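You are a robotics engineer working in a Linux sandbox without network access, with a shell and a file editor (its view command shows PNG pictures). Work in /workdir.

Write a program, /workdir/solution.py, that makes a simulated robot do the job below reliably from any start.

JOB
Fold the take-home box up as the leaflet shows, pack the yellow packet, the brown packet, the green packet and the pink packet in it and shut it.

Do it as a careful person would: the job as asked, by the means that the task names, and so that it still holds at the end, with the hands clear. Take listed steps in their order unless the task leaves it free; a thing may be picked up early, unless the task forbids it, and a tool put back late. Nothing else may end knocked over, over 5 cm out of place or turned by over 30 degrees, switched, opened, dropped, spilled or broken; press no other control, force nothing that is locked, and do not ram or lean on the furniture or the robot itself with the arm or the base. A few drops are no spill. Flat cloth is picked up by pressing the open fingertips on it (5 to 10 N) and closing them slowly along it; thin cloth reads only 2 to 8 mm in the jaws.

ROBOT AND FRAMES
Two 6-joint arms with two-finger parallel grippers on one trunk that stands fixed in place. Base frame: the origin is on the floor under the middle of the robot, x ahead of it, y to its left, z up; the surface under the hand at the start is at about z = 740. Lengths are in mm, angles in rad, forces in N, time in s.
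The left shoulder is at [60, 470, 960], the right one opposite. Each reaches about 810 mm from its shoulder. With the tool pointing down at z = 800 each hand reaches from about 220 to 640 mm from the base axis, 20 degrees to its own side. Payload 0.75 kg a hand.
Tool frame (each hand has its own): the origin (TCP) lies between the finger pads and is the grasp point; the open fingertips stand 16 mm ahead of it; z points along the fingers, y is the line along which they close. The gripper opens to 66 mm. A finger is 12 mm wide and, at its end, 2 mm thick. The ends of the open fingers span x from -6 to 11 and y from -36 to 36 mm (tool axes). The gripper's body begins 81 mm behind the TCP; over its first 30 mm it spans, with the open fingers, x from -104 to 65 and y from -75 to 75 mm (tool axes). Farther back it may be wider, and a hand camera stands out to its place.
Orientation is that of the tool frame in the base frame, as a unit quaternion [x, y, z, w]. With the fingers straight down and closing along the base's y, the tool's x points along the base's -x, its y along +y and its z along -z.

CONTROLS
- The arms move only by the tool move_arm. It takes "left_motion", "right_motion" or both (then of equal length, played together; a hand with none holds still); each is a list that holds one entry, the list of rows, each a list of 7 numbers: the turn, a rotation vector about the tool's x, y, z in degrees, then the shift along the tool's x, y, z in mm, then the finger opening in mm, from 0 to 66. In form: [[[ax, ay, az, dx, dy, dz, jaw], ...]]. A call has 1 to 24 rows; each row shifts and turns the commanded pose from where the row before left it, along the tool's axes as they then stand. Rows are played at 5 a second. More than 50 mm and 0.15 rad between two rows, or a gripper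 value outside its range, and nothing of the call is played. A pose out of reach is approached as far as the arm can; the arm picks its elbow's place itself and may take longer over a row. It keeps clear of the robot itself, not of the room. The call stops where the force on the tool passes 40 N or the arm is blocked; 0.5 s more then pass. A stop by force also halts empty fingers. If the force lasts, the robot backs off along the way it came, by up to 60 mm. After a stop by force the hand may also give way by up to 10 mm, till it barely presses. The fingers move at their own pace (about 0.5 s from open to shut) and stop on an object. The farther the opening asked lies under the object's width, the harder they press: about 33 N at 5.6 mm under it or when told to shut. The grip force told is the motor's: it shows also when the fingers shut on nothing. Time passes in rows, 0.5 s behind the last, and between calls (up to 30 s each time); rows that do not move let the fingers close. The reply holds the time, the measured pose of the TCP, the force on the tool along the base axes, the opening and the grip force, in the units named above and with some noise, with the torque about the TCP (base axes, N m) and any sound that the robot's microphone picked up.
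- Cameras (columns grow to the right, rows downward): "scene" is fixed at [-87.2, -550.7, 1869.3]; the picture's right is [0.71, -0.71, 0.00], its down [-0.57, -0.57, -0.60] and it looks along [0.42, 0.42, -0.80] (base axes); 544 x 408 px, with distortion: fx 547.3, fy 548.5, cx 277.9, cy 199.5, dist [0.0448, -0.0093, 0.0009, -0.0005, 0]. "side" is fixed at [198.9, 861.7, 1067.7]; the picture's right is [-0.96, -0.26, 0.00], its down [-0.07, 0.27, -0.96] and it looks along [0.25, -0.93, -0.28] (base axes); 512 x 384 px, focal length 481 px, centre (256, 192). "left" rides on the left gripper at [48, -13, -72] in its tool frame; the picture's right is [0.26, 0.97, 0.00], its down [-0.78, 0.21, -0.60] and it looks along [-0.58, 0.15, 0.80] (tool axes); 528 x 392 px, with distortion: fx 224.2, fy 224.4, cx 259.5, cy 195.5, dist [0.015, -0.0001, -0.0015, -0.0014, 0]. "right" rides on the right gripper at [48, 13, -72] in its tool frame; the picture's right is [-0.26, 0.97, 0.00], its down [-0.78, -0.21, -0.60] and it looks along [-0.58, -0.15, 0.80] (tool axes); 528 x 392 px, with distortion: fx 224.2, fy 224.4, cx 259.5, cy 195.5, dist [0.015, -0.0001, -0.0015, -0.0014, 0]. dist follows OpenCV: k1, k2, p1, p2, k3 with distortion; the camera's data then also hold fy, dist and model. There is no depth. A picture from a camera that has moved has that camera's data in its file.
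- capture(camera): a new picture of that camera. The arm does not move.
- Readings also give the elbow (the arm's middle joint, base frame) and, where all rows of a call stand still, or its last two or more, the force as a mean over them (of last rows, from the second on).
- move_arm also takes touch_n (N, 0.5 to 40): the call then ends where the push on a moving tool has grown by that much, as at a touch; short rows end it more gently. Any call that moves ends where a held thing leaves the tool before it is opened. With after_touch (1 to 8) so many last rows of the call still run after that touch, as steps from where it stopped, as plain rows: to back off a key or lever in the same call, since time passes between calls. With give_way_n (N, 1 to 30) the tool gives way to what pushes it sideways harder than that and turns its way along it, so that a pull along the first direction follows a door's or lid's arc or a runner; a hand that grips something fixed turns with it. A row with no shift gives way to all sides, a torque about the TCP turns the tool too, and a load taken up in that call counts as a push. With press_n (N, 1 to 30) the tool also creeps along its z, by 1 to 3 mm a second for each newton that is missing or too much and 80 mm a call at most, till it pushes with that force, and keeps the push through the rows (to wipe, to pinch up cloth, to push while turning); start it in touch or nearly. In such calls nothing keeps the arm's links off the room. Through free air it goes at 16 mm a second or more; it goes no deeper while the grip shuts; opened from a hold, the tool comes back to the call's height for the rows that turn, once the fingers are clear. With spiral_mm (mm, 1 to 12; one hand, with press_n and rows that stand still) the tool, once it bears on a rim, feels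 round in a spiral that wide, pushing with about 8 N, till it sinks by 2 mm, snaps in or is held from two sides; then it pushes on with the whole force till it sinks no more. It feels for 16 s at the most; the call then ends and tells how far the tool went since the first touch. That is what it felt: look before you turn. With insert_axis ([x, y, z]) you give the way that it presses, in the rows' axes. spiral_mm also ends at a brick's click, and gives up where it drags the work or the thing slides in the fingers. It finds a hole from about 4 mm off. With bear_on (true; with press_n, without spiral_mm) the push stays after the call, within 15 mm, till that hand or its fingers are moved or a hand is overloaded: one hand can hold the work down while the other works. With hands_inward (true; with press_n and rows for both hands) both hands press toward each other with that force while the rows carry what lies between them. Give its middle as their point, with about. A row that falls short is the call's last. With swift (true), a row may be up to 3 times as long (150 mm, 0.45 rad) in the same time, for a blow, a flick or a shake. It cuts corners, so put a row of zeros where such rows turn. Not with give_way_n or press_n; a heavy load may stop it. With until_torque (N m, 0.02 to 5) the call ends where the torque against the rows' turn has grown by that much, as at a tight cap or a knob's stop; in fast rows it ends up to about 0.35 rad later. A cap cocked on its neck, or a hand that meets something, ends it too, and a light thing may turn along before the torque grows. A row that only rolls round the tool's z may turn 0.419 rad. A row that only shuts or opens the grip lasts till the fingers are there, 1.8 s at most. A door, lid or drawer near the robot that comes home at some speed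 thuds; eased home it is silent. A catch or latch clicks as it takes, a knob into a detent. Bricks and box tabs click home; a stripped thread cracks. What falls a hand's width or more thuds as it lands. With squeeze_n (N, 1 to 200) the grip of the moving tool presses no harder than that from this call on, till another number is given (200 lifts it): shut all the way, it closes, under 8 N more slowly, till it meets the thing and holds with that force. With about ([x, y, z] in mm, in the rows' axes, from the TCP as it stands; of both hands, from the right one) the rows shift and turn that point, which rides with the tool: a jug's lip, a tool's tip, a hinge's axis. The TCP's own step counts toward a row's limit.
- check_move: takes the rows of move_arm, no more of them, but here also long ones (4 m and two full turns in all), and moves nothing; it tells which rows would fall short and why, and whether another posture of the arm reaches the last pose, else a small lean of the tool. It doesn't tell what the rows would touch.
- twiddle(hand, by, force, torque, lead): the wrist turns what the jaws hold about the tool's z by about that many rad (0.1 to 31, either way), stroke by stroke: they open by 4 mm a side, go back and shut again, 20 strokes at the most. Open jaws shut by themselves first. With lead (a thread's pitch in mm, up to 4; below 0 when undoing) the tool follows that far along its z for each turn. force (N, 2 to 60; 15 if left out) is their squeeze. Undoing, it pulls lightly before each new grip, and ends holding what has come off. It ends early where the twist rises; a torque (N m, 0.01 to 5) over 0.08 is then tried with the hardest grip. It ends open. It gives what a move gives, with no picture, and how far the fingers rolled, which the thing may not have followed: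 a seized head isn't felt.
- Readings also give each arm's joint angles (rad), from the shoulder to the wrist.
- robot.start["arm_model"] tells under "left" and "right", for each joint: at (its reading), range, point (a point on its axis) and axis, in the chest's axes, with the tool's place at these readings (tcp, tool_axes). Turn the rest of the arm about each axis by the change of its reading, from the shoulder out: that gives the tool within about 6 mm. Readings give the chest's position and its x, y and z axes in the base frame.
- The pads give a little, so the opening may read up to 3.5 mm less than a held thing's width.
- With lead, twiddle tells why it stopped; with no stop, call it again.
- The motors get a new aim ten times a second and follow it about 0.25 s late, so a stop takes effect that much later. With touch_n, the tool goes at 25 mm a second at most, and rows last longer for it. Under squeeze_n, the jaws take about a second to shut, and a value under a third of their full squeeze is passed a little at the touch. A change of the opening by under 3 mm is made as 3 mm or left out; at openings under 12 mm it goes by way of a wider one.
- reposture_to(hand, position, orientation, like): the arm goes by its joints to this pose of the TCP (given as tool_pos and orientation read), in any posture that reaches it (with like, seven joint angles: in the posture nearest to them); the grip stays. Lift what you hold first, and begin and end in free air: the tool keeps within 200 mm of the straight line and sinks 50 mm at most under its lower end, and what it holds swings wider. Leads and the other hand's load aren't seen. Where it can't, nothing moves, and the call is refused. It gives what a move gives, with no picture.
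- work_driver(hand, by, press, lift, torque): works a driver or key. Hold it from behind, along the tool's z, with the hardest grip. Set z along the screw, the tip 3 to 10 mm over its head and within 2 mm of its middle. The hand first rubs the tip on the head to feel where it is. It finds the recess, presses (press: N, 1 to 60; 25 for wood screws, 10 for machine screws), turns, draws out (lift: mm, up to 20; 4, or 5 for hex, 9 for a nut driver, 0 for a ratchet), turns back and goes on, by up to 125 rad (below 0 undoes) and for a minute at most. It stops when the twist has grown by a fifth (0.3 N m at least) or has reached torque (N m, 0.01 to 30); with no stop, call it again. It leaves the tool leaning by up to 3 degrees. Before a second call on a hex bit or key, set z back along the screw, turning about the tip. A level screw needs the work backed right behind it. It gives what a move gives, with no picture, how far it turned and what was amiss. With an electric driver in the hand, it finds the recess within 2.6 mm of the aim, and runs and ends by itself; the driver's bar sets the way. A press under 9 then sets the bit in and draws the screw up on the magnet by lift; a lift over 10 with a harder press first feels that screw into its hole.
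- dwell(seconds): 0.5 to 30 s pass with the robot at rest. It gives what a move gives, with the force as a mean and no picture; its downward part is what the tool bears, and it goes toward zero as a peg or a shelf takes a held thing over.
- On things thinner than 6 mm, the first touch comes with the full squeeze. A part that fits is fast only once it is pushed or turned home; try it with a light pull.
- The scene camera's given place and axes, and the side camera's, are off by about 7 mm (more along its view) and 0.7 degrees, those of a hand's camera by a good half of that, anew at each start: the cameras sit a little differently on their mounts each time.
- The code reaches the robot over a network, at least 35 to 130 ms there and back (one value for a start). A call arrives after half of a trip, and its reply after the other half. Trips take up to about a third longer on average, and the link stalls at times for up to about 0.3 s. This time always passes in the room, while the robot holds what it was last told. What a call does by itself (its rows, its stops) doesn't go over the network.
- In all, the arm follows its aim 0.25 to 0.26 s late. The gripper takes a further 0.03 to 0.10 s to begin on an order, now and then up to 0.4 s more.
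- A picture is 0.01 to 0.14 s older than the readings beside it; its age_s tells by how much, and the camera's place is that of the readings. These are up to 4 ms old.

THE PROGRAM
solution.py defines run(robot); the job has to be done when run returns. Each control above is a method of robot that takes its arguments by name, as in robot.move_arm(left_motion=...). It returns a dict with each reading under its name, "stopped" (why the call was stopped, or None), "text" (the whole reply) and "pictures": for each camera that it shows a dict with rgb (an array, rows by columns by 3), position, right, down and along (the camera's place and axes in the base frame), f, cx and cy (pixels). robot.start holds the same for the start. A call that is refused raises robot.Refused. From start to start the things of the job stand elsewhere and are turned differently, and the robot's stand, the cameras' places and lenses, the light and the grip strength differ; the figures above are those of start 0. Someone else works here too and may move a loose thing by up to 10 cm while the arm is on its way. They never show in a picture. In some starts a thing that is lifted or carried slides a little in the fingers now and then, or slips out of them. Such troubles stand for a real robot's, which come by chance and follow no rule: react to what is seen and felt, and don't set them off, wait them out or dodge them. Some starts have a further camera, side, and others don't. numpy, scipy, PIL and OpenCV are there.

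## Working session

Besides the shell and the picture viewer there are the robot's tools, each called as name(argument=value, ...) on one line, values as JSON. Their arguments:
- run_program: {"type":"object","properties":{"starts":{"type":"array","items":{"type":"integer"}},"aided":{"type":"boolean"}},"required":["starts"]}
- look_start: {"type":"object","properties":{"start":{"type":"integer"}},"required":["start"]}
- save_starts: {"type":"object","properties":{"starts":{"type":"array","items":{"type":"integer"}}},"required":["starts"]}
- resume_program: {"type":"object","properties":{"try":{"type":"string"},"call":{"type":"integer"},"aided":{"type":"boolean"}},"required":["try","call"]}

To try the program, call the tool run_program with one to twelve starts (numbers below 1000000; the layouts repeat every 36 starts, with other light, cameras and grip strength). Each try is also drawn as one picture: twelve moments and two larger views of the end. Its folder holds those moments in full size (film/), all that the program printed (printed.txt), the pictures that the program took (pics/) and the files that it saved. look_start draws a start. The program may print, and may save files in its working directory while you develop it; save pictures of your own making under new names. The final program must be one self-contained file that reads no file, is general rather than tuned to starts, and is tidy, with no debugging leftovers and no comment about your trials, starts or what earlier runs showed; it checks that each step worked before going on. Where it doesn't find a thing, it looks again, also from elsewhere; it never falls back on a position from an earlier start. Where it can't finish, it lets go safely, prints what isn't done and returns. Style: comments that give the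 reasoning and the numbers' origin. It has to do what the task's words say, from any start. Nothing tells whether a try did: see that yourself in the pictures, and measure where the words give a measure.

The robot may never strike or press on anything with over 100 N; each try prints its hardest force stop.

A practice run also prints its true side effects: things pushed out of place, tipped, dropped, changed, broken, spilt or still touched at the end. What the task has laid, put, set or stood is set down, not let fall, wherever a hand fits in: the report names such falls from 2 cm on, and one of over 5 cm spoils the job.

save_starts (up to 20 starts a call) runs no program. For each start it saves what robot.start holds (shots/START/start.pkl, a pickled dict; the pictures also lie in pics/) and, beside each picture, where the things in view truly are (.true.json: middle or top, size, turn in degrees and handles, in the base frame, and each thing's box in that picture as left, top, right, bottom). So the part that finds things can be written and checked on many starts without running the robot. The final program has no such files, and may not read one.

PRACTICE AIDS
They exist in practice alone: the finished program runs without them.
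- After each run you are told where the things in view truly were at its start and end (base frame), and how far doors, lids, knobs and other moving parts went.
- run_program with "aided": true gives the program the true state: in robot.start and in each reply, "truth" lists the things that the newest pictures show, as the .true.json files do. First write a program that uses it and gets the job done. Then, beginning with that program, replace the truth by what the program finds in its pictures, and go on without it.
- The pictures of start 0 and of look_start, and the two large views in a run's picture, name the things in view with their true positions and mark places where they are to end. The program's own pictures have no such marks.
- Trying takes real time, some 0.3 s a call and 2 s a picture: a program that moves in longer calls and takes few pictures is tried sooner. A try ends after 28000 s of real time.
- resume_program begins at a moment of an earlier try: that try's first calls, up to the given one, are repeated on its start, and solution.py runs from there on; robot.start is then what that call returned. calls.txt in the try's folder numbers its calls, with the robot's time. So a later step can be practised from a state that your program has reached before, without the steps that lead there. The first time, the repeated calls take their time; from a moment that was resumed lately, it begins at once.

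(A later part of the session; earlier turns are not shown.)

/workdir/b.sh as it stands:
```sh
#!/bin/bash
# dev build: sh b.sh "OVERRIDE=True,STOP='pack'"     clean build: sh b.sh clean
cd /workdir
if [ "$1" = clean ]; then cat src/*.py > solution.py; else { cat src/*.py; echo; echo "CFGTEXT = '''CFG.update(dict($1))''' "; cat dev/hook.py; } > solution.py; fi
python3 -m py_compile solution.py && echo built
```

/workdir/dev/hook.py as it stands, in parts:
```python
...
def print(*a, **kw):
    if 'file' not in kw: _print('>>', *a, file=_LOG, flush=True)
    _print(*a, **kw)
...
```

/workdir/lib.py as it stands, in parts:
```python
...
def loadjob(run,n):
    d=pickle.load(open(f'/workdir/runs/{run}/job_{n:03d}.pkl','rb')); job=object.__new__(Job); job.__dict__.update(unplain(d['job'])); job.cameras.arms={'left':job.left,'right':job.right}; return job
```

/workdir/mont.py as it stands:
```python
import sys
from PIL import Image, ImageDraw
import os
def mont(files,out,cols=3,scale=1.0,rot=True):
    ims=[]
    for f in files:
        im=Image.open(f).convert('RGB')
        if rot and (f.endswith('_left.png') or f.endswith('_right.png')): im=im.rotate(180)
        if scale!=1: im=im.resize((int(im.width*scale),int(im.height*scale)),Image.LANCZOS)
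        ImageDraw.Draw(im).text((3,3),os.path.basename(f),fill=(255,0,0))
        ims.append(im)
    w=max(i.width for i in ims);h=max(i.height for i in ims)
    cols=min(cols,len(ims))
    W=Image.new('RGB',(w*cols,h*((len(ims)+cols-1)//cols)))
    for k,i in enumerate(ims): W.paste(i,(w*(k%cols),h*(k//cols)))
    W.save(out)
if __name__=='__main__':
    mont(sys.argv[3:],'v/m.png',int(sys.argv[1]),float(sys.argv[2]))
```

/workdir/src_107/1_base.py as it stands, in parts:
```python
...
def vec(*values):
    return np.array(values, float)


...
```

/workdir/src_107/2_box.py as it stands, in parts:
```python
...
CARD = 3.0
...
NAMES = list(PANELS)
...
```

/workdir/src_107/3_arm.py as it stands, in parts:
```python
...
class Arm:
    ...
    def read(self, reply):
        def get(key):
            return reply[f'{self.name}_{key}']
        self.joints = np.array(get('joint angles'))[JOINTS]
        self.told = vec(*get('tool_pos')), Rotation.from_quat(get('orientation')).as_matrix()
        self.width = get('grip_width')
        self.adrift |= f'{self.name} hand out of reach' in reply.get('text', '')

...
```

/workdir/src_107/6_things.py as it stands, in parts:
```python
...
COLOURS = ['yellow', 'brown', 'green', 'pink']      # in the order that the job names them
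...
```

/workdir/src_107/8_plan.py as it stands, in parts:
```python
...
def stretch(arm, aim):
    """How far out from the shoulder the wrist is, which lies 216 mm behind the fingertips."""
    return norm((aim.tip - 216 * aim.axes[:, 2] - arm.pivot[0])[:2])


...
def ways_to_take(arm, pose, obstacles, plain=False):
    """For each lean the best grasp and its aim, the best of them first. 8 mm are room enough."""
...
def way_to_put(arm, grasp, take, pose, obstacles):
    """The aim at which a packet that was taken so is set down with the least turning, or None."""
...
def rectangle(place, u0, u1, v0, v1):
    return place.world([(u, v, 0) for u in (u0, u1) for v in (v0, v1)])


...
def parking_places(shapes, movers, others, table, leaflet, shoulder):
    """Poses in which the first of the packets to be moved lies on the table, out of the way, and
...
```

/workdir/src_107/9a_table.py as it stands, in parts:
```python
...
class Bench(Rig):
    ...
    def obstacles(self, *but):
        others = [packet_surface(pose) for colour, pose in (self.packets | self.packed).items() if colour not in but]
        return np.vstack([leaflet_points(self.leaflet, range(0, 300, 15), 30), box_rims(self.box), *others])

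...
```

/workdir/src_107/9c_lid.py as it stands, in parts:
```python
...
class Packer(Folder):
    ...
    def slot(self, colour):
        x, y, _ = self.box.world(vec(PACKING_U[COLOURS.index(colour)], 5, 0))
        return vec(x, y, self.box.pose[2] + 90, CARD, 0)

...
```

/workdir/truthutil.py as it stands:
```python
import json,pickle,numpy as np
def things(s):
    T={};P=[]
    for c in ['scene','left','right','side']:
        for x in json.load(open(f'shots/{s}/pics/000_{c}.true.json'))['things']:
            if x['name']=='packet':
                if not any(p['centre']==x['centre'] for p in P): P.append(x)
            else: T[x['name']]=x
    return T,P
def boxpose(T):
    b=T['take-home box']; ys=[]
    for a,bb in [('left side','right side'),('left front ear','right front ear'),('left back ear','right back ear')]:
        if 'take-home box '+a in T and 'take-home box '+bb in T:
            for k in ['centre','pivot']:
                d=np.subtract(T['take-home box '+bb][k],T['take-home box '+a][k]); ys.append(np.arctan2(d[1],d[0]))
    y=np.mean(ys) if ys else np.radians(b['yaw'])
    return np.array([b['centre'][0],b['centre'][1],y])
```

```bash
cd /workdir && python3 mont.py 3 0.8 runs/108_start7256/pics/{581,583,589,595,597,603}_right.png; sed -n 425,535p runs/108_start7256/calls.txt | awk '{printf "%s %s %s | ", $1,$2,$4}'; cat dev/hook.py
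```

```text
425 764.2 capture | 426 764.3 capture | 427 769.2 move_arm | 428 770.6 move_arm | 429 773.4 move_arm | 430 776.3 move_arm | 431 779.9 dwell | 432 781.9 move_arm | 433 783.3 move_arm | 434 784.3 move_arm | 435 788.6 move_arm | 436 788.7 capture | 437 788.8 capture | 438 795.6 move_arm | 439 798.2 move_arm | 440 802.5 move_arm | 441 805.1 dwell | 442 807.2 move_arm | 443 808.9 move_arm | 444 810.9 move_arm | 445 811.0 capture | 446 811.1 capture | 447 820.0 move_arm | 448 822.2 move_arm | 449 822.3 capture | 450 822.4 capture | 451 822.5 capture | 452 829.0 move_arm | 453 831.0 move_arm | 454 831.1 capture | 455 833.3 move_arm | 456 833.4 capture | 457 835.3 move_arm | 458 836.7 move_arm | 459 840.3 move_arm | 460 841.7 move_arm | 461 845.2 move_arm | 462 845.2 capture | 463 845.3 capture | 464 845.4 capture | 465 846.1 capture | 466 847.4 move_arm | 467 849.0 move_arm | 468 850.8 move_arm | 469 852.2 move_arm | 470 857.8 move_arm | 471 859.5 move_arm | 472 859.6 capture | 473 859.7 capture | 474 859.8 capture | 475 869.5 move_arm | 476 875.2 move_arm | 477 879.4 move_arm | 478 879.5 capture | 479 881.8 move_arm | 480 881.9 capture | 481 884.4 move_arm | 482 885.8 move_arm | 483 889.5 move_arm | 484 890.9 move_arm | 485 892.5 move_arm | 486 892.6 capture | 487 893.9 move_arm | 488 895.5 move_arm | 489 897.2 move_arm | 490 898.6 move_arm | 491 906.8 move_arm | 492 906.9 capture | 493 909.0 move_arm | 494 909.1 capture | 495 911.6 move_arm | 496 913.0 move_arm | 497 916.4 move_arm | 498 917.9 move_arm | 499 919.5 move_arm | 500 919.6 capture | 501 920.9 move_arm | 502 922.5 move_arm | 503 924.1 move_arm | 504 925.5 move_arm | 505 932.6 move_arm | 506 932.7 capture | 507 934.8 move_arm | 508 934.9 capture | 509 937.3 move_arm | 510 938.7 move_arm | 511 942.1 move_arm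 | 512 943.6 move_arm | 513 945.2 move_arm | 514 945.3 capture | 515 946.5 move_arm | 516 948.1 move_arm | 517 949.7 move_arm | 518 951.1 move_arm | 519 958.1 move_arm | 520 958.2 capture | 521 960.2 move_arm | 522 960.3 capture | 523 962.7 move_arm | 524 964.1 move_arm | 525 967.5 move_arm | 526 968.9 move_arm | 527 970.5 move_arm | 528 970.6 capture | 529 971.9 move_arm | 530 973.5 move_arm | 531 975.1 move_arm | 532 976.5 move_arm | 533 983.3 move_arm | 534 983.4 capture | 535 985.5 move_arm | 

# ================================================================== DEV HOOK (never shipped)
import pickle, glob, time, os, traceback
from scipy.spatial import cKDTree
np.set_printoptions(suppress=True, linewidth=220, precision=1)
exec(open('/workdir/dev/geo.py').read())
CFG = dict(OVERRIDE=False, STOP=None, RUN=None, MOVES=True)
exec(CFGTEXT)
TRUE = {'left side':'near side','right side':'far side','left front ear':'near front ear','right front ear':'far front ear','left back ear':'near back ear','right back ear':'far back ear','front wall':'front wall','wall top':'wall top','inner wall':'inner wall','back wall':'back wall','lid':'lid','left lid wing':'near wing','right lid wing':'far wing','lid flap':'flap'}
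def short(n): return ''.join(w[0] for w in n.split()) + ('g' if 'wing' in n else 'l' if n == 'flap' else '')
_LOG = open('log.txt', 'w')
def log(*a): print(*a, file=_LOG, flush=True)
def fmt(v, d=0): return '[' + ' '.join(f'{x:.{d}f}' for x in np.ravel(v)) + ']'
class Spy:
    def __init__(s, robot):
        s.r = robot; s.n = 0; s.start = robot.start; s.Refused = robot.Refused; s.t = robot.start.get('clock', 0)
        s.parts = {}; s.fresh = {}; s.packets = []; s.job = None; s.last = None; s.tbox = None
    def take(s, r):
        s.t = r.get('clock', s.t); s.last = r
        for x in r.get('truth') or []:
            n = x['name'].replace('take-home box', '').strip()
            if n in TRUE: s.parts[TRUE[n]] = x; s.fresh[TRUE[n]] = s.n
            if n == '': s.tbox = x
            if n == 'packet':
                s.packets = [p for p in s.packets if p[0] >= s.n - 3 and norm(np.subtract(p[1]['centre'], x['centre'])) > 6] + [(s.n, x)]
        m = [l[:200] for l in r.get('text', '').split('\n') if any(w in l for w in ('sound', 'click', 'thud', 'heard', 'reach', 'stopped in')) and not l.startswith('clock')]
        if m or r.get('stopped'): log('     !!', s.n, r.get('stopped'), m[:2])
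        return r
    def truebox(s, age=3):
        if not s.tbox: return None
        P = {k: v for k, v in s.parts.items() if s.fresh[k] >= s.n - age}
        ys = [heading(np.subtract(P['far ' + k]['pivot'], P['near ' + k]['pivot'])) for k in ('side', 'wing') if 'far ' + k in P and 'near ' + k in P]
        b = Box(*s.tbox['centre'][:2], np.mean(ys) if ys else s.tbox['yaw'])
        for k, v in s.parts.items(): b[k] = v['now']
        if 'lid' in P and 'back wall' not in P:
            x = b.local(np.array(P['lid']['pivot'])); b['back wall'] = heading([x[1] - 86.5, x[2] - 1.5]); P['back wall'] = 0
        b.fresh = list(P); b.tilt = s.tbox['tilt']
        if b.tilt and abs(b.tilt) < 20 and b['back wall'] < 15 and b['front wall'] > 80: b['base'] = b.tilt; b['back wall'] -= b.tilt; b.fresh.append('base')
        return b
    def line(s, age=0):
        b = s.truebox(age)
        if b is None: return ''
        return 'T%s%s ' % (fmt(b.pose), '/%d' % b.tilt if b.tilt else '') + ' '.join(f'{short(k)}={b[k]:.0f}' for k in NAMES if k in b.fresh and abs(b[k]) >= 1)
    def __getattr__(s, name):
        f = getattr(s.r, name)
        def call(**kw):
            s.n += 1
            r = s.take(f(**kw))
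            if name == 'capture': r['pictures'][kw['camera']]['call'] = s.n
            return r
        return call
def held(job):
    P = [p[1] for p in SPY.packets if p[0] == SPY.n]
    if not getattr(job, 'carrying', None) or not P: return ''
    tip, axes = getattr(job, "picker", job.right).pose(); t = min(P, key=lambda p: norm(p['centre'] - tip))
    h = Place(0, 0, heading(axes[:, 1]) - 90).axes
    return 'P%s/%d/%d' % (fmt(h.T @ (t['centre'] - tip)), t['tilt'], wrap(t['yaw'] - heading(axes[:, 1]) - 90, 180))
_note = Rig.note
def note(self, reply):
    _note(self, reply)
    if CFG['MOVES'] and self.box is not None:
        import sys
        f = sys._getframe(1); names = []
        while f and len(names) < 1:
            if f.f_code.co_name not in ('play', 'go', 'fly', 'wait', 'rise', 'note', 'play_', 'send', 'grip', 'slide', 'lead', '<lambda>'): names.append(f'{f.f_code.co_name}:{f.f_lineno}')
            f = f.f_back
        s = self.robot
        log(f'   {s.n:3d} {s.t:4.0f} {names[0]:20s}', *[f"{a.name[0].upper()}{fmt(self.tip(a))}d{fmt(self.box.axes.T @ (a.pose()[0] - a.aim.tip))}F{fmt(self.box.axes.T @ reply[a.name + '_force'])}w{a.width:.0f}" for a in (self.left, self.right) if self.tip(a)[2] < 200], s.line(), held(self))
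Rig.note = note
FREE = []
_learn = Arm.learn
def learn(self):
    FREE.append(dict(n=SPY.n, t=SPY.t, arm=self.name, wanted=self.wanted.copy(), joints=self.joints.copy(), sense=self.sense.copy(), lag=self.lag.copy(), friction=self.friction(self.wanted), command=self.command, tip=self.aim.tip, push=self.aim.push, err=self.pose()[0] - self.aim.tip))
    pickle.dump(FREE, open('free.pkl', 'wb'))
    _learn(self)
Arm.learn = learn
_play = Rig.play
def play_(self, paths, **kw):
    g = (99,)
    for i in range(max(len(p) for p in paths.values())):
        H = [handpts(a, *(paths[a][min(i, len(paths[a]) - 1)][:3] if a in paths else (*a.pose(), a.width))) for a in (self.left, self.right)] if i % 2 == 0 else None
        if H and np.linalg.norm(H[0]['rail'][0] - H[1]['rail'][0]) < 300: g = min(g, gap(*H) + (i,))
    if g[0] < 10: log('     GAP', self.robot.n + 1, g)
    for a, p in paths.items():
        miss = a.solve(p[-1], a.posture(p[-1])[0])[1]
        if miss > 2: log('     MISS', self.robot.n + 1, a.name, round(miss), fmt(p[-1].tip))
    return _play(self, paths, **kw)
Rig.play = play_
_cview = Cameras.view
def cview(self, camera, picture):
    v = _cview(self, camera, picture); v.call = picture.get('call', 0); return v
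Cameras.view = cview
def vrec(v): return dict(camera=v.camera, call=v.call, position=v.position, axes=v.axes, white=v.white, told=v.told)
_look = Rig.look
def look_(self, *a, **kw):
    s = self.robot; prior, doubts = copy.deepcopy(self.box), dict(self.doubts); t0 = time.process_time(); err = None
    try: out = _look(self, *a, **kw)
    except Trouble as e: err = e
    b = s.truebox()
    msg = ' '.join(f'{short(k)}={self.box[k]:.0f}' + (('' if abs(self.box[k] - b[k]) < 2.5 else f'({b[k]:.0f})' + ('*' if abs(self.box[k] - b[k]) > 7 else '')) if b and k in b.fresh else '?' * bool(b)) for k in NAMES if abs(self.box[k]) >= 1 or b and abs(b[k]) >= 2)
    log(f'  LOOK {s.n} q={getattr(self, "quality", 0):.2f} cpu{time.process_time() - t0:.1f}', fmt(self.box.pose, 1), 'err' + fmt(self.box.pose - b.pose, 1) if b else '', msg, err or '')
    pickle.dump(dict(prior=(prior.pose, prior.angles), doubts=doubts, views=[vrec(v) for v in self.views], got=(self.box.pose, self.box.angles), truth=b and (b.pose, b.angles, b.fresh),
                     hands=[(a.pose(), a.width) for a in (self.left, self.right)], packed=list(getattr(self, 'packed', [])), packets=dict(getattr(self, 'packets', {}))), open(f'look_{s.n:03d}.pkl', 'wb'))
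    if CFG['OVERRIDE'] and b:
        if err or norm((self.box.pose - b.pose)[:2]) > 12: self.box.pose = b.pose
        for k in b.fresh: self.box[k] = b[k] if abs(b[k]) > 1 else 0
        self.doubts = {}
    elif err: raise err
    else: return out
Rig.look = look_
def plain(x):
    if isinstance(x, (Arm, Cameras, Box, View)): return {'__c': type(x).__name__, **{k: plain(v) for k, v in x.__dict__.items() if k not in ('tone', 'clear', 'arms')}}
    if isinstance(x, tuple) and hasattr(x, '_fields'): return {'__t': type(x).__name__, 'v': [plain(v) for v in x]}
    if type(x) in (list, tuple): return type(x)(plain(v) for v in x)
    if type(x) is dict: return {k: plain(v) for k, v in x.items()}
    return x
def unplain(x):
    if type(x) is dict and '__c' in x:
        o = object.__new__(globals()[x['__c']]); o.__dict__.update({k: unplain(v) for k, v in x.items() if k != '__c'}); return o
    if type(x) is dict and '__t' in x: return globals()[x['__t']](*[unplain(v) for v in x['v']])
    if type(x) in (list, tuple): return type(x)(unplain(v) for v in x)
    if type(x) is dict: return {k: unplain(v) for k, v in x.items()}
    return x
def save(job):
    s = job.robot
    pickle.dump(dict(job=plain({k: v for k, v in job.__dict__.items() if k not in ('robot', 'views')}), spy={k: v for k, v in s.__dict__.items() if k not in ('r', 'start', 'Refused', 'job', 'last')}, start0=s.start0), open(f'job_{s.n:03d}.pkl', 'wb'))
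_next = Job.next_step
def next_(self):
    step = _next(self); s = self.robot; globals()['JOB'] = self
    log(f'STEP call {s.n} t{s.t:.0f}', step and step[0], '|', s.line(3))
    s.steps.append(step and step[0])
    save(self)
    if step and CFG['STOP'] and any(w in step[0] for w in CFG['STOP'].split('|')) and len(s.steps) > s.first: raise SystemExit
    if step and 'look into' not in step[0] and sum(x == step[0] for x in s.steps[s.first - 1:]) > CFG.get('MAX', 5): print('too many'); raise SystemExit
    return step
Job.next_step = next_
_survey = Bench.survey
def survey_(self):
    _survey(self); s = self.robot; b = s.truebox(9)
    log('  SURVEY', fmt(self.box.pose, 1), b and fmt(self.box.pose - b.pose, 1), 'table', fmt(self.table), 'leaflet', fmt(self.leaflet), {k: fmt(v) for k, v in self.packets.items()}, 'sightings', len(self.cameras.sightings))
Bench.survey = survey_
_fp = find_packet
def find_packet(colour, views, *a, **kw):
    r = _fp(colour, views, *a, **kw); P = [p[1] for p in SPY.packets]
    t = min(P, key=lambda p: norm(np.subtract(p['centre'][:2], r[0][:2]))) if P else None
    pickle.dump(dict(views=[vrec(v) for v in views], a=plain(a), kw=plain(kw), got=r, truth=t), open(f'pk_{SPY.n:03d}_{colour}.pkl', 'wb'))
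    log('  PACKET', SPY.n, colour, fmt(r[0]), '%.2f' % r[1], t and 'err%s z%.0f tilt%d' % (fmt([*(r[0][:2] - t['centre'][:2]), wrap(r[0][2] - t['yaw'], 180)]), t['centre'][2] - TABLE, t['tilt']))
    return r
_ff = find_fallen_packet
def find_fallen_packet(colour, views, near, box):
    global find_packet
    keep, find_packet = find_packet, _fp; t0 = time.process_time()
    r = _ff(colour, views, near, box); find_packet = keep; P = [p[1] for p in SPY.packets]
    t = min(P, key=lambda p: norm(np.subtract(p['centre'], packet_points(r[0], NONE)))) if P else None
    pickle.dump(dict(views=[vrec(v) for v in views], near=near, got=r, truth=t, all=P, box=(JOB.box.pose, JOB.box.angles)), open(f'ff_{SPY.n:03d}_{colour}.pkl', 'wb'))
    log('  FALLEN', SPY.n, colour, len(views), fmt(r[0]), '%.2f' % r[1], 'cpu%.1f' % (time.process_time() - t0), 'uv', fmt(JOB.box.local(packet_points(r[0], NONE))[:2]), t and 'err%s lift%.0f tilt%d' % (fmt([*(packet_points(r[0], NONE) - t['centre']), wrap(r[0][2] - t['yaw'], 180)]), t['centre'][2] - TABLE - 12, t['tilt']))
    return r
_sd = Bench.let_go
def sd(self):
    log('  SLIP', SPY.n, *[fmt(x, 2) for x in getattr(self, 'slip', ())], self.grasp); _sd(self)
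Bench.let_go = sd
_print = print
def print(*a, **kw):
    if 'file' not in kw: _print('>>', *a, file=_LOG, flush=True)
    _print(*a, **kw)
_Job, _run = Job, run
def run(robot):
    global SPY, Job
    SPY = s = Spy(robot); s.steps = []; s.first = 1
    if CFG['RUN']:
        files = sorted(glob.glob(f"/workdir/runs/{CFG['RUN']}/job_{CFG['CALL']:03d}.pkl"))
        d = pickle.load(open(files[0], 'rb')); s.__dict__.update(d['spy']); s.start = d['start0']; s.first = len(s.steps); s.steps.pop()
        job = _Job(s); job.__dict__.update(unplain(d['job'])); job.cameras.arms = {'left': job.left, 'right': job.right}
        job.packets = {c: np.r_[p, 0, 0][:5] for c, p in job.packets.items()}
        if type(job.packed) is list: job.packed = {c: job.slot(c) for c in job.packed}
        job.stood_up = CFG.get('STOOD', job.stood_up); job.tries.clear(); job.picker = getattr(job, job.picker.name)
        Job = lambda robot: job
        if CFG.get('PRE'): globals()['job'] = job
    else: s.start0 = {k: v for k, v in robot.start.items() if k not in ('pictures', 'truth')}
    try:
        if CFG.get('PRE'): exec(open('/workdir/dev/' + CFG['PRE'] + '.py').read(), globals())
        _run(s)
    except SystemExit: print('STOPPED by hook')
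    except Exception: print(traceback.format_exc())
    print(f'calls {s.n} t{s.t:.0f} steps {len(s.steps)} last: {s.steps[-1]} |', s.line(10**6))
```

```bash
cd /workdir && for s in 20 56 92 128 164; do for d in runs/*_start$s; do [ -d $d ] && echo $d $(ls $d | grep -c job_); done; done; cat lib.py; ls runs/108_start7256; sed -n 1,200p src/6_things.py
```

```text
runs/004_start20 0
runs/006_start20 0
runs/007_start20 0
runs/008_start20 0
runs/009_start20 0
runs/010_start20 0
runs/011_start20 0
runs/012_start20 0
runs/013_start20 0
runs/014_start20 0
runs/015_start20 0
runs/016_start20 0
runs/017_start20 0
runs/018_start20 0
runs/019_start20 0
runs/020_start20 0
runs/021_start20 0
runs/022_start20 0
runs/023_start20 0
runs/024_start20 0
runs/025_start20 0
runs/026_start20 0
runs/027_start20 0
runs/028_start20 0
runs/029_start20 0
runs/030_start20 0
runs/031_start20 0
runs/032_start20 0
runs/033_start20 0
runs/034_start20 0
runs/035_start20 0
runs/036_start20 0
runs/037_start20 0
runs/038_start20 0
runs/039_start20 0
runs/040_start20 0
runs/041_start20 0
runs/042_start20 0
runs/043_start20 0
runs/044_start20 0
runs/045_start20 0
runs/046_start20 0
runs/047_start20 0
runs/048_start20 7
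runs/049_start20 18
runs/052_start20 18
runs/068_start20 28
runs/073_start56 40
runs/081_start128 14
runs/098_start164 0
import glob,pickle,json,time,sys,os
os.environ['OPENBLAS_NUM_THREADS']='1'
for _f in sorted(glob.glob('/workdir/src/*.py')): exec(compile(open(_f).read(),_f,'exec'))
from truthutil import things,boxpose
np.set_printoptions(suppress=True,precision=2,linewidth=200)
def shot(s): return pickle.load(open(f'/workdir/shots/{s}/start.pkl','rb'))
def rgbof(view):
    L=(view.tone+view.white)@np.linalg.inv(np.float32([[1,-0.5,1/3],[0,1,1/3],[-1,-0.5,1/3]]))
    return np.clip(np.exp(L)-6,0,255).astype(np.uint8)
def draw(box,view,z=2,crop=None,label=''):
    im=rgbof(view); im[...,2]=np.where(view.clear<.5,np.maximum(im[...,2],110),im[...,2]); im=cv2.resize(im,None,fx=z,fy=z,interpolation=cv2.INTER_CUBIC)
    if box is not None:
        e=visible_edges(box,view); o,b=edge_offsets(view,e,1.0)
        for p,k in zip(e.pixels,b): cv2.circle(im,tuple(((p+.5)*z).round().astype(int).tolist()),1,(0,255,0) if k>.5 else (255,255,0) if k>.2 else (255,0,0),-1)
    if crop:
        c=np.clip(((view.pixels(box.world(vec(0,60,0))))*z).astype(int)-np.array(crop)//2,0,np.array(im.shape[1::-1])-crop); im=im[c[1]:c[1]+crop[1],c[0]:c[0]+crop[0]]
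    im=np.ascontiguousarray(im if view.camera=='scene' else im[::-1,::-1]); cv2.putText(im,label,(3,14),0,.5,(255,0,0),2); return im
def show(ims,cols,f='/workdir/v/m.png'):
    h=max(i.shape[0] for i in ims); w=max(i.shape[1] for i in ims); W=np.zeros((h*((len(ims)+cols-1)//cols),w*cols,3),np.uint8)
    for k,i in enumerate(ims): W[h*(k//cols):][:i.shape[0],w*(k%cols):][:,:i.shape[1]]=i
    cv2.imwrite(f,W[...,::-1])
from PIL import Image
def short(n): return ''.join(w[0] for w in n.split()) + ('g' if 'wing' in n else 'l' if n == 'flap' else '')
def mkbox(pose,angles): b=Box(*pose); b.angles=np.array(angles,float); return b
import functools
@functools.cache
def picmap(run):
    calls=[int(l.split()[0]) for l in open(f'/workdir/runs/{run}/calls.txt') if l.split()[-1]=='capture']
    pics=sorted((f[:-4] for f in glob.glob(f'/workdir/runs/{run}/pics/*.png') if '/000_' not in f),key=lambda f:int(f.split('/')[-1].split('_')[0]))
    return dict(zip(calls[::-1],pics[::-1]))
def mkview(run,r):
    f=picmap(run)[r['call']]; assert f.endswith(r['camera'])
    p=json.load(open(f+'.json')); p['rgb']=np.array(Image.open(f+'.png').convert('RGB'))
    v=View(r['camera'],p); v.balance(r['white']-v.white); v.position,v.axes,v.told=r['position'],r['axes'],r['told']; return v
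def loadlook(run,n):
    d=pickle.load(open(f'/workdir/runs/{run}/look_{n:03d}.pkl','rb'))
    d['V']=[mkview(run,r) for r in d['views']]; d['P']=mkbox(*d['prior']); d['G']=mkbox(*d['got'])
    if d['truth']: d['T']=mkbox(*d['truth'][:2]); d['T'].fresh=d['truth'][2]
    return d
def cmp(b,T): return ' '.join(f'{short(k)}={b[k]:.0f}'+(('' if abs(b[k]-T[k])<2.5 else f'({T[k]:.0f})'+'*'*int(abs(b[k]-T[k])>7)) if k in T.fresh else '?') for k in NAMES if abs(b[k])>=1 or abs(T[k])>=2)
def unplain(x):
    if type(x) is dict and '__c' in x:
        o = object.__new__(globals()[x['__c']]); o.__dict__.update({k: unplain(v) for k, v in x.items() if k != '__c'}); return o
    if type(x) is dict and '__t' in x: return globals()[x['__t']](*[unplain(v) for v in x['v']])
    if type(x) in (list, tuple): return type(x)(unplain(v) for v in x)
    if type(x) is dict: return {k: unplain(v) for k, v in x.items()}
    return x
def loadjob(run,n):
    d=pickle.load(open(f'/workdir/runs/{run}/job_{n:03d}.pkl','rb')); job=object.__new__(Job); job.__dict__.update(unplain(d['job'])); job.cameras.arms={'left':job.left,'right':job.right}; return job
calls.txt
film
film.png
pics
printed.txt
solution.py


# -------------------------------------------------------------- packets, table and the leaflet

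COLOURS = ['yellow', 'brown', 'green', 'pink']      # in the order that the job names them
# A packet is 136 x 30 x 24 mm: a rounded body whose ends are crimped flat.
PACKET = np.array([(a * x, b * y, c * z) for x, y, z in ((50, 15, 6), (50, 9, 12), (68, 15, 1))
                   for a in (-1, 1) for b in (-1, 1) for c in (-1, 1)], float)
PACKET_MIDDLE = 12.0
ROLLED_PACKET = PACKET @ turn(U, 90) + UP * 3       # lying on its side
LEAFLET_HALF, LEAFLET_SLANT = 210.0, vec(np.sin(0.63), 0, np.cos(0.63))     # A3, leaning back


def kinds(view):
    """What each pixel shows, by its tone. Wood and card lie on the line green = 0.14 warm."""
    warm, green, light = view.tone.transpose(2, 0, 1)
    red = 0.14 * warm - green
    plain = abs(red) < 0.06
    return {'yellow': (warm > 0.75) & (red < -0.04),
            'brown': (red > 0.06) & (red < 0.23) & (light < -0.4) & (warm > 0.12),
            'green': (red < -0.15) & (warm < 0.6),
            'pink': red > 0.25,
            'wood': plain & (warm > 0.18) & (warm < 0.65) & (light > -0.8),
            'paper': plain & (warm < 0.13) & (light > -0.7)}


def packet_votes(view, colour):
    """1 where the packet shows, -1 where it surely isn't, 0 where something may be hiding it."""
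    kind = kinds(view)
    others = np.any([kind[c] for c in COLOURS if c != colour], axis=0)
    glare = view.tone[..., LIGHT] > 0.15
    # The flat top may mirror a lamp, so what the packet's colour encloses speaks for it too.
    patches = cv2.morphologyEx(kind[colour].astype(np.uint8), cv2.MORPH_OPEN, np.ones((3, 3)))
    enclosed = np.zeros_like(patches)
    for contour in cv2.findContours(patches, cv2.RETR_EXTERNAL, cv2.CHAIN_APPROX_SIMPLE)[0]:
        cv2.fillConvexPoly(enclosed, cv2.convexHull(contour), 1)
    rest = np.select([others, enclosed > 0, glare], [-0.3, 0.4, -0.3], -1) * view.clear
    return np.where(kind[colour], 1, rest).astype(np.float32)


def covered(view, panels):
    """Which pixels show one of these panels, or something that lies before them."""
    mask = np.zeros(view.clear.shape, np.uint8)
    for panel in panels:
        cv2.fillConvexPoly(mask, np.int32(np.clip(view.pixels(panel), -9999, 9999)), 1)
    return mask > 0


class Outline:
    """Sums votes over the outline of a convex thing in a view, to a fraction of a pixel."""

    def __init__(self, view, votes):
        self.view, self.sums = view, np.cumsum(votes, axis=1)

    def __call__(self, points):
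        """The sum of the votes and the outline's area."""
        if ((points - self.view.position) @ self.view.axes[:, 2]).min() < 5:
            return 0.0, 1.0
        a = cv2.convexHull(self.view.pixels(points).astype(np.float32))[:, 0]
        b = np.roll(a, -1, axis=0)
        low, high = a[:, 1].min(), a[:, 1].max()
        rows = (low + (np.arange(64) + 0.5) / 64 * (high - low))[:, None]
        crosses = (a[:, 1] < rows) != (b[:, 1] < rows)
        columns = a[:, 0] + (rows - a[:, 1]) * (b - a)[:, 0] / np.where(crosses, (b - a)[:, 1], 1)
        ends = np.array([np.where(crosses, columns, 1e9).min(1), np.where(crosses, columns, -1e9).max(1)])
        at = np.dstack([np.clip(ends - 0.5, 0, self.sums.shape[1] - 1), [rows[:, 0]] * 2])
        left, right = sample(self.sums, at)
        return (right - left).mean() * (high - low), (ends[1] - ends[0]).mean() * (high - low)


def climb(score, start, steps):
    """The nearby parameters with the best score. A slight pull keeps in place what isn't seen."""
    simplex = np.vstack([np.zeros(len(start)), np.eye(len(start))])
    return start + steps * minimize(lambda x: 0.001 * x @ x - score(start + x * steps), simplex[0],
                                    method='Nelder-Mead',
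                                    options={'initial_simplex': simplex, 'xatol': 0.03, 'fatol': 1e-3}).x


def fit_outline(shape, start, steps, outlines):
    """The parameters with which shape() covers most votes, and the share covered in each view."""
    areas = np.array([outline(shape(start))[1] for outline in outlines])
    weights = np.sqrt(areas) / np.sqrt(areas).sum()     # a view counts by how finely it shows it

    def shares(x):
        return np.array([outline(shape(x))[0] for outline in outlines]) / areas

    best = climb(lambda x: weights @ shares(x), start, steps)
    return best, shares(best)


def packet_points(pose, points=PACKET):
    """Points that are given from a packet's middle, in the room. Its pose is x, y, its turn, how
    far what it lies on lifts it off the table, and its pitch."""
    return Place(*pose[:3]).world(points @ turn(V, pose[4]).T + UP * (PACKET_MIDDLE + pose[3]))


def apart(pose, other):
    """About how far a packet's end lies from where it would in the other pose."""
    return norm((pose - other)[:2]) + abs(wrap(pose[2] - other[2], 180))


def table_grid(xs, ys, height=0.0):
    return np.stack(np.meshgrid(xs, ys, [TABLE + height], indexing='ij'), axis=-1)[:, :, 0]


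def find_packet(colour, views, near=None, tray=None, fallen=False):
    """The packet's pose, and how much of it the best view shows. It is taken to lie flat on the
    table, or else as high and as pitched as the pose that it should be near."""
    votes = [packet_votes(view, colour) for view in views]
    # Seen from above at half its height, a packet is a bar of 136 x 30 mm: try that at all turns.
    x, y, turned, lift, pitch = (470, -60, 90, 0, 0) if near is None else near
    steps = np.arange(-420, 421, 5.0) if near is None else np.arange(-200, 201, 5.0)
    grid = table_grid(x + steps, y + steps, PACKET_MIDDLE + lift)
    seen = np.array([sample(v, view.pixels(grid)) for view, v in zip(views, votes)])
    plan = (np.maximum(seen, 0).max(0) + 0.3 * np.minimum(seen, 0).min(0)).astype(np.float32)
    if tray:        # its walls take on colour from the packets: next to pink they look brown
        plan[(abs(tray.local(grid)[..., :2]) > 84).any(-1)] = -0.3
    cells = table_grid(*[np.arange(-70, 71, 5.0)] * 2)
    best = -np.inf, None
    for yaw in turned + np.arange(-90, 90, 10):
        bar = (abs(Place(0, 0, yaw).local(cells)[..., :2]) < [66, 14]).all(-1).astype(np.float32)
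        scores = cv2.filter2D(plan, -1, bar / bar.sum(), borderType=cv2.BORDER_CONSTANT)
        if scores.max() > best[0]:
            best = scores.max(), vec(*grid.reshape(-1, 3)[scores.argmax(), :2], yaw)
    outlines = [Outline(view, v) for view, v in zip(views, votes)]

    def fit(shape):
        return fit_outline(lambda p: packet_points((*p, lift, pitch), shape), best[1], vec(5, 5, 5), outlines)

    place, shares = fit(PACKET)
    # One that has fallen may lie on its side; but that slimmer shape fits a little better anyhow.
    if fallen and (rolled := fit(ROLLED_PACKET))[1].max() > shares.max() + 0.15:
        place, shares = rolled
    return vec(*place, lift, pitch), shares.max()


def find_fallen_packet(colour, views, near, box):
    """As find_packet, but it may lie on something or lean against it. The views have to be from
    several sides, so in some of them a wall of the box may be hiding a part of it."""
    outlines, fits = [], []
    for view in views:
        votes = packet_votes(view, colour)
        standing = covered(view, [panel for panel in box.outlines() if panel[:, 2].max() > TABLE + 20])
        outlines.append(Outline(view, np.where(standing, np.maximum(votes, -0.3), votes)))
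    for lift in (0, 20, 40):        # on the table, on a packet, on the rim
        pose = find_packet(colour, views, vec(*near[:3], lift, 0))[0]
        for _ in range(2):          # with five unknowns, the first climb may stall
            pose, shares = fit_outline(packet_points, pose, vec(5, 5, 5, 8, 8), outlines)
        fits.append((pose, shares))
    pose, shares = max(fits, key=lambda fit: fit[1].sum())
    pose[3:] *= pose[3] > 7         # rolled on its side in the tray, it is lifted by 6 mm
    return pose, shares.max()


def find_table(views, box):
    """The x of the table's near edge and the y of its right end: as far as wood is seen."""
    xs, ys = np.arange(520, 150, -2.0), np.arange(450, -520, -4.0)
    grid = table_grid(xs, ys)
    wood, hidden = np.zeros((2, len(xs), len(ys)), bool)
    for view in views:
        kind, pixels = kinds(view), view.pixels(grid)
        # A camera beyond an edge would take the table's side for more of its top.
        fair = ((grid[..., :2] < view.position[:2]) | (grid[..., :2] > [330, -220])).all(-1)
        wood |= fair & (sample(kind['wood'].astype(np.float32), pixels) > 0.5)
        hidden |= sample(np.any([kind[c] for c in COLOURS], axis=0).astype(np.float32), pixels) > 0.2
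    hidden |= (abs(box.local(grid)[..., :2] - [0, 75]) < [140, 258]).all(-1)
    votes = np.where(wood, 1, np.where(hidden, 0.05, -0.3))
    near = xs[np.cumsum(votes[:, ys > -220].sum(1)).argmax()] - 1
    return near, ys[np.cumsum(votes[xs > near + 15].sum(0)).argmax()]


def leaflet_points(pose, ups, count=2):
    return Place(*pose).world([LEAFLET_SLANT * up + V * v for up in ups
                               for v in np.linspace(-LEAFLET_HALF, LEAFLET_HALF, count)])


def find_leaflet(views, box):
    """The middle of the leaflet's foot and its turn: paper above that line, wood before it."""
    outlines = []
    for view in views:
        kind = kinds(view)
        votes = kind['paper'] - kind['wood'].astype(np.float32)
        votes[covered(view, box.outlines())] = -1
        outlines.append(Outline(view, votes))

    def score(pose):
        sheet = leaflet_points(pose, (0, 70))
        before = Place(*pose).world([(x, y * LEAFLET_HALF, 0) for x in (-35, 0) for y in (-1, 1)])
        return sum(np.divide(*outline(sheet)) - np.divide(*outline(before)) for outline in outlines)

    start = max((vec(x, y, 0) for x in range(520, 800, 30) for y in range(-80, 361, 60)), key=score)
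    return climb(score, start, vec(20, 40, 5))
```

View /workdir/v/m.png

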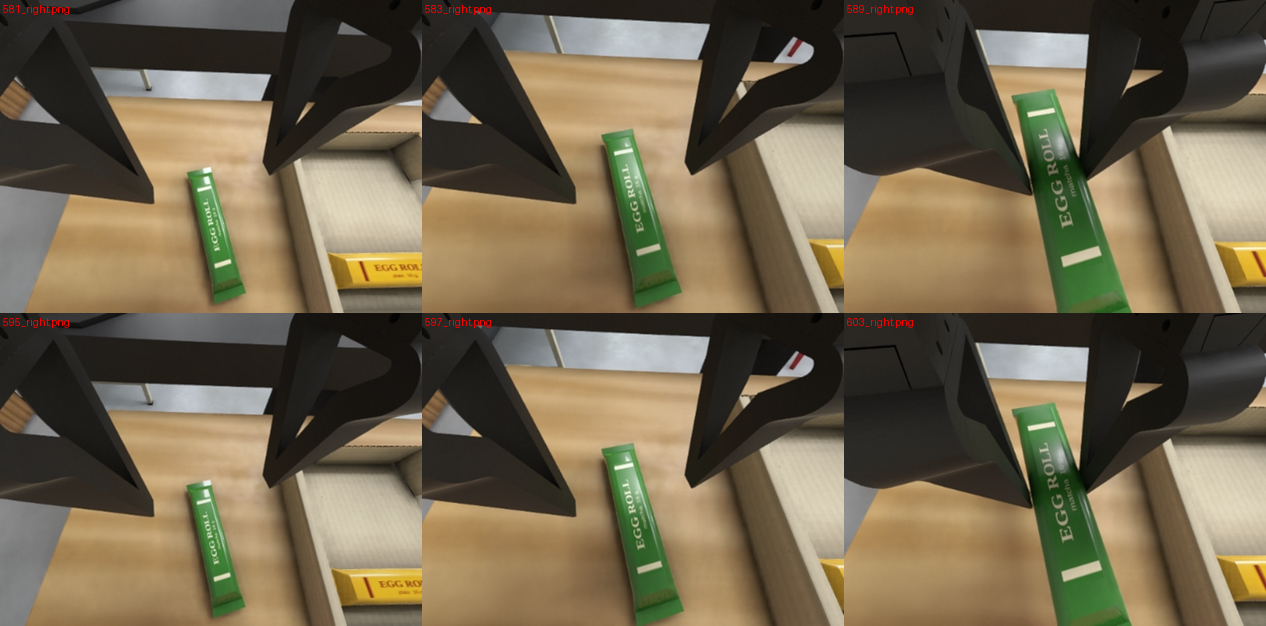

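```bash
cd /workdir && grep -h "SURVEY\|STEP.*pack\|STEP.*aside" runs/081_start128/log.txt runs/073_start56/log.txt | cut -c1-260; ls runs/081_start128/job_* runs/073_start56/job_* | tr '\n' ' '; cat > t_park.py <<'EOF'
exec(open('lib.py').read())
run,n=sys.argv[1],int(sys.argv[2])
job=loadjob(run,n); job.picker=job.right
job.box.pose=vec(389,-73,1)
job.packed={'yellow':vec(445,-71,92,CARD,0)}
job.packets={'brown':vec(634,-286,125,0,0),'green':vec(408,-253,15,0,0),'pink':vec(524,-243,78,0,0)}
print(job.table,job.leaflet,job.right.pivot[0],dict(zip(NAMES,job.box.angles.round())))
arm=job.right
for d in [(0,0,0),(2,0,0),(4,0,0),(-2,0,0),(0,-3,0),(0,0,-3),(3,-3,-3)]:
    pose=job.packets['brown']+np.r_[d,0,0]
    print(d)
    for lab,obs,pl in (('plain',job.obstacles('brown'),True),('any',job.obstacles('brown'),False),('alone',job.obstacles(*COLOURS),False)):
        W=ways_to_take(arm,pose,obs,pl)
        print('  ',lab,[(tuple(g),round(stretch(arm,a)),way_to_put(arm,g,a,job.slot('brown'),job.obstacles(*COLOURS)) is not None) for g,a in W])
around=[rectangle(job.box,-125,125,-115,300)]
for order in (['brown'],['green','brown'],['pink','brown']):
    t=time.time()
    P=parking_places(around,[job.packets[c] for c in order],[p for c,p in job.packets.items() if c not in order],job.table,job.leaflet,arm.pivot[0])
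    print(order,len(P),[p[:3] for p in P[:8]],round(time.time()-t,1))
    obs=job.obstacles(order[0]); W=ways_to_take(arm,job.packets[order[0]],obs)
    print('   puts',[[way_to_put(arm,g,a,p,obs) is not None for g,a in W] for p in P[:10]])
EOF
```

```text
  SURVEY [392.8 41.5 3.7] [0.8 -2.5 -0.3] table [205 -430] leaflet [582 76 6] {'yellow': '[288 -280 111]', 'brown': '[633 -288 125]', 'green': '[405 -252 139]', 'pink': '[524 -244 78]'} sightings 9
STEP call 14 t19 move the green packet aside | T[392 44 4] 
  SURVEY [390.8 41.9 4.0] [-1.2 -2.1 0.0] table [203 -430] leaflet [582 84 7] {'yellow': '[288 -280 111]', 'brown': '[633 -286 126]', 'green': '[404 -251 139]', 'pink': '[523 -243 78]'} sightings 9
STEP call 14 t20 move the green packet aside | T[392 44 4] 
STEP call 427 t762 pack the yellow packet | T[386 -74 0] ns=90 nfe=90 nbe=86 fs=90 ffe=90 fbe=86 fw=89 wt=80 iw=99 fl=57
STEP call 461 t820 pack the brown packet | T[386 -74 0] ns=90 nfe=90 nbe=86 fs=90 ffe=90 fbe=86 fw=89 wt=80 iw=99 fl=57
STEP call 484 t859 pack the green packet | T[386 -74 0] ns=90 nfe=90 nbe=86 fs=90 ffe=90 fbe=86 fw=89 wt=80 iw=99 fl=57
STEP call 506 t893 pack the pink packet | T[387 -74 0] ns=90 nfe=90 nbe=86 fs=90 ffe=90 fbe=86 fw=89 wt=80 iw=99 fl=57
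runs/073_start56/job_000.pkl runs/073_start56/job_014.pkl runs/073_start56/job_029.pkl runs/073_start56/job_050.pkl runs/073_start56/job_060.pkl runs/073_start56/job_079.pkl runs/073_start56/job_091.pkl runs/073_start56/job_111.pkl runs/073_start56/job_129.pkl runs/073_start56/job_143.pkl runs/073_start56/job_163.pkl runs/073_start56/job_175.pkl runs/073_start56/job_199.pkl runs/073_start56/job_211.pkl runs/073_start56/job_232.pkl runs/073_start56/job_239.pkl runs/073_start56/job_268.pkl runs/073_start56/job_280.pkl runs/073_start56/job_298.pkl runs/073_start56/job_309.pkl runs/073_start56/job_321.pkl runs/073_start56/job_333.pkl runs/073_start56/job_345.pkl runs/073_start56/job_358.pkl runs/073_start56/job_369.pkl runs/073_start56/job_382.pkl runs/073_start56/job_394.pkl runs/073_start56/job_412.pkl runs/073_start56/job_421.pkl runs/073_start56/job_427.pkl runs/073_start56/job_456.pkl runs/073_start56/job_461.pkl runs/073_start56/job_480.pkl runs/073_start56/job_484.pkl runs/073_start56/job_501.pkl runs/073_start56/job_506.pkl runs/073_start56/job_524.pkl runs/073_start56/job_529.pkl runs/073_start56/job_554.pkl runs/073_start56/job_560.pkl runs/081_start128/job_000.pkl runs/081_start128/job_014.pkl runs/081_start128/job_029.pkl runs/081_start128/job_050.pkl runs/081_start128/job_060.pkl runs/081_start128/job_080.pkl runs/081_start128/job_094.pkl runs/081_start128/job_116.pkl runs/081_start128/job_135.pkl runs/081_start128/job_149.pkl runs/081_start128/job_172.pkl runs/081_start128/job_184.pkl runs/081_start128/job_205.pkl runs/081_start128/job_217.pkl 
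```

```bash
cd /workdir && python3 t_park.py 073_start56 461; sed -n 1,400p runs/073_start56/log.txt | grep -A14 "STEP call 461" | cut -c1-200
```

```text
(np.float64(203.0), np.float64(-430.0)) [581.86  83.86   6.58] [  60.1 -470.1  911.9] {'base': np.float64(0.0), 'near side': np.float64(90.0), 'near front ear': np.float64(90.0), 'near back ear': np.float64(83.0), 'far side': np.float64(90.0), 'far front ear': np.float64(90.0), 'far back ear': np.float64(81.0), 'front wall': np.float64(90.0), 'wall top': np.float64(84.0), 'inner wall': np.float64(95.0), 'back wall': np.float64(37.0), 'lid': np.float64(11.0), 'near wing': np.float64(93.0), 'far wing': np.float64(91.0), 'flap': np.float64(56.0)}
(0, 0, 0)
   plain [((30, 0, 0, 0, 54), 580, True), ((20, 0, 0, 0, 54), 585, True), ((38, 0, 0, 0, 54), 577, True), ((10, 0, 0, 0, 54), 593, True)]
   any [((30, 0, 0, 0, 54), 580, True), ((20, 0, 0, 0, 54), 585, True), ((38, 0, 0, 0, 54), 577, True), ((10, 0, 0, 0, 54), 593, True), ((45, 24, 0, 0, 54), 515, True)]
   alone [((30, 0, 0, 0, 54), 580, True), ((20, 0, 0, 0, 54), 585, True), ((38, 0, 0, 0, 54), 577, True), ((45, 0, 0, 0, 54), 576, True), ((10, 0, 0, 0, 54), 593, True)]
(2, 0, 0)
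   plain [((38, 12, 0, 0, 54), 552, True), ((30, 0, 0, 0, 54), 582, True), ((20, 0, 0, 0, 54), 587, True), ((10, 0, 0, 0, 54), 595, True)]
   any [((38, 12, 0, 0, 54), 552, True), ((30, 0, 0, 0, 54), 582, True), ((20, 0, 0, 0, 54), 587, True), ((10, 0, 0, 0, 54), 595, True), ((45, -34, 0, 0, 54), 579, True)]
   alone [((38, 12, 0, 0, 54), 552, True), ((30, 0, 0, 0, 54), 582, True), ((20, 0, 0, 0, 54), 587, True), ((45, 12, 0, 0, 54), 546, True), ((10, 0, 0, 0, 54), 595, True)]
(4, 0, 0)
   plain [((38, 12, 0, 0, 54), 554, True), ((30, 0, 0, 0, 54), 584, True), ((20, 0, 0, 0, 54), 589, True), ((10, 0, 0, 0, 54), 596, True)]
   any [((38, 12, 0, 0, 54), 554, True), ((30, 0, 0, 0, 54), 584, True), ((20, 0, 0, 0, 54), 589, True), ((10, 0, 0, 0, 54), 596, True), ((45, 0, 0, 24, 54), 579, False)]
   alone [((38, 12, 0, 0, 54), 554, True), ((30, 0, 0, 0, 54), 584, True), ((20, 0, 0, 0, 54), 589, True), ((45, 12, 0, 0, 54), 548, True), ((10, 0, 0, 0, 54), 596, True)]
(-2, 0, 0)
   plain [((30, 0, 0, 0, 54), 578, True), ((20, 0, 0, 0, 54), 583, True), ((38, 0, 0, 0, 54), 576, True), ((10, 0, 0, 0, 54), 591, True)]
   any [((30, 0, 0, 0, 54), 578, True), ((20, 0, 0, 0, 54), 583, True), ((38, 0, 0, 0, 54), 576, True), ((10, 0, 0, 0, 54), 591, True), ((45, 24, 0, 0, 54), 513, True)]
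   alone [((30, 0, 0, 0, 54), 578, True), ((20, 0, 0, 0, 54), 583, True), ((38, 0, 0, 0, 54), 576, True), ((10, 0, 0, 0, 54), 591, True), ((45, 0, 0, 0, 54), 575, True)]
(0, -3, 0)
   plain [((30, 0, 0, 0, 54), 579, True), ((20, 0, 0, 0, 54), 584, True), ((38, 0, 0, 0, 54), 576, True), ((10, 0, 0, 0, 54), 592, True)]
   any [((30, 0, 0, 0, 54), 579, True), ((20, 0, 0, 0, 54), 584, True), ((38, 0, 0, 0, 54), 576, True), ((10, 0, 0, 0, 54), 592, True), ((45, 24, 0, 0, 54), 514, True)]
   alone [((30, 0, 0, 0, 54), 579, True), ((20, 0, 0, 0, 54), 584, True), ((38, 0, 0, 0, 54), 576, True), ((45, 0, 0, 0, 54), 575, True), ((10, 0, 0, 0, 54), 592, True)]
(0, 0, -3)
   plain [((38, 12, 0, 0, 54), 557, True), ((20, 0, 0, 0, 54), 589, True), ((10, 0, 0, 0, 54), 595, True), ((30, 0, 0, 0, 54), 586, True)]
   any [((38, 12, 0, 0, 54), 557, True), ((20, 0, 0, 0, 54), 589, True), ((10, 0, 0, 0, 54), 595, True), ((30, 0, 0, 0, 54), 586, True), ((45, -34, 0, 0, 54), 569, True)]
   alone [((38, 12, 0, 0, 54), 557, True), ((20, 0, 0, 0, 54), 589, True), ((45, 12, 0, 0, 54), 552, True), ((10, 0, 0, 0, 54), 595, True), ((30, 0, 0, 0, 54), 586, True)]
(3, -3, -3)
   plain [((38, 12, 0, 0, 54), 558, True), ((20, 0, 0, 0, 54), 590, True), ((30, 0, 0, 0, 54), 587, True), ((10, 0, 0, 0, 54), 596, True)]
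   any [((38, 12, 0, 0, 54), 558, True), ((20, 0, 0, 0, 54), 590, True), ((30, 0, 0, 0, 54), 587, True), ((10, 0, 0, 0, 54), 596, True), ((45, -34, 0, 0, 54), 572, True)]
   alone [((38, 12, 0, 0, 54), 558, True), ((45, 12, 0, 0, 54), 553, True), ((20, 0, 0, 0, 54), 590, True), ((30, 0, 0, 0, 54), 587, True), ((10, 0, 0, 0, 54), 596, True)]
['brown'] 50 [array([ 636., -286.,    0.]), array([ 636., -286.,   45.]), array([ 620., -292.,   15.]), array([ 636., -304.,   30.]), array([ 636., -304.,  165.]), array([ 636., -268.,   30.]), array([ 652., -292.,   15.]), array([ 612., -286.,   60.])] 0.3
   puts [[True, True, True, True, True], [True, True, True, True, True], [False, False, False, False, False], [True, True, True, True, False], [True, True, True, True, True], [True, True, True, True, False], [False, False, False, False, False], [True, True, True, True, True], [True, True, True, True, True], [True, True, True, True, True]]
['green', 'brown'] 16 [array([ 404., -256.,   15.]), array([ 404., -256.,  150.]), array([ 404., -262.,   45.]), array([ 420., -262.,  135.]), array([ 404., -268.,  120.]), array([ 404., -238.,    0.]), array([ 420., -244.,   30.]), array([ 420., -268.,   60.])] 2.0
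   puts [[True, True, True, True, False], [True, True, True, True, True], [True, True, True, True, False], [True, True, True, True, True], [True, True, True, True, True], [True, True, True, True, True], [True, True, True, True, False], [True, True, True, False, False], [True, True, True, True, False], [True, True, True, True, True]]
['pink', 'brown'] 10 [array([ 532., -244.,   60.]), array([ 524., -262.,   75.]), array([ 540., -226.,   75.]), array([ 540., -268.,   90.]), array([ 524., -274.,  105.]), array([ 516., -280.,   60.]), array([ 540., -208.,   60.]), array([ 516., -292.,   90.])] 2.0
   puts [[True, True, True, True, False], [True, True, True, True, True], [True, True, True, True, True], [True, True, True, True, True], [True, True, True, True, True], [True, True, True, True, False], [True, True, True, True, True], [True, True, True, True, True], [True, True, False, False, False], [True, True, True, False, False]]
```

```bash
cd /workdir && sh b.sh "MAX=2,STOP='pack the green'"
```

```text
built
```

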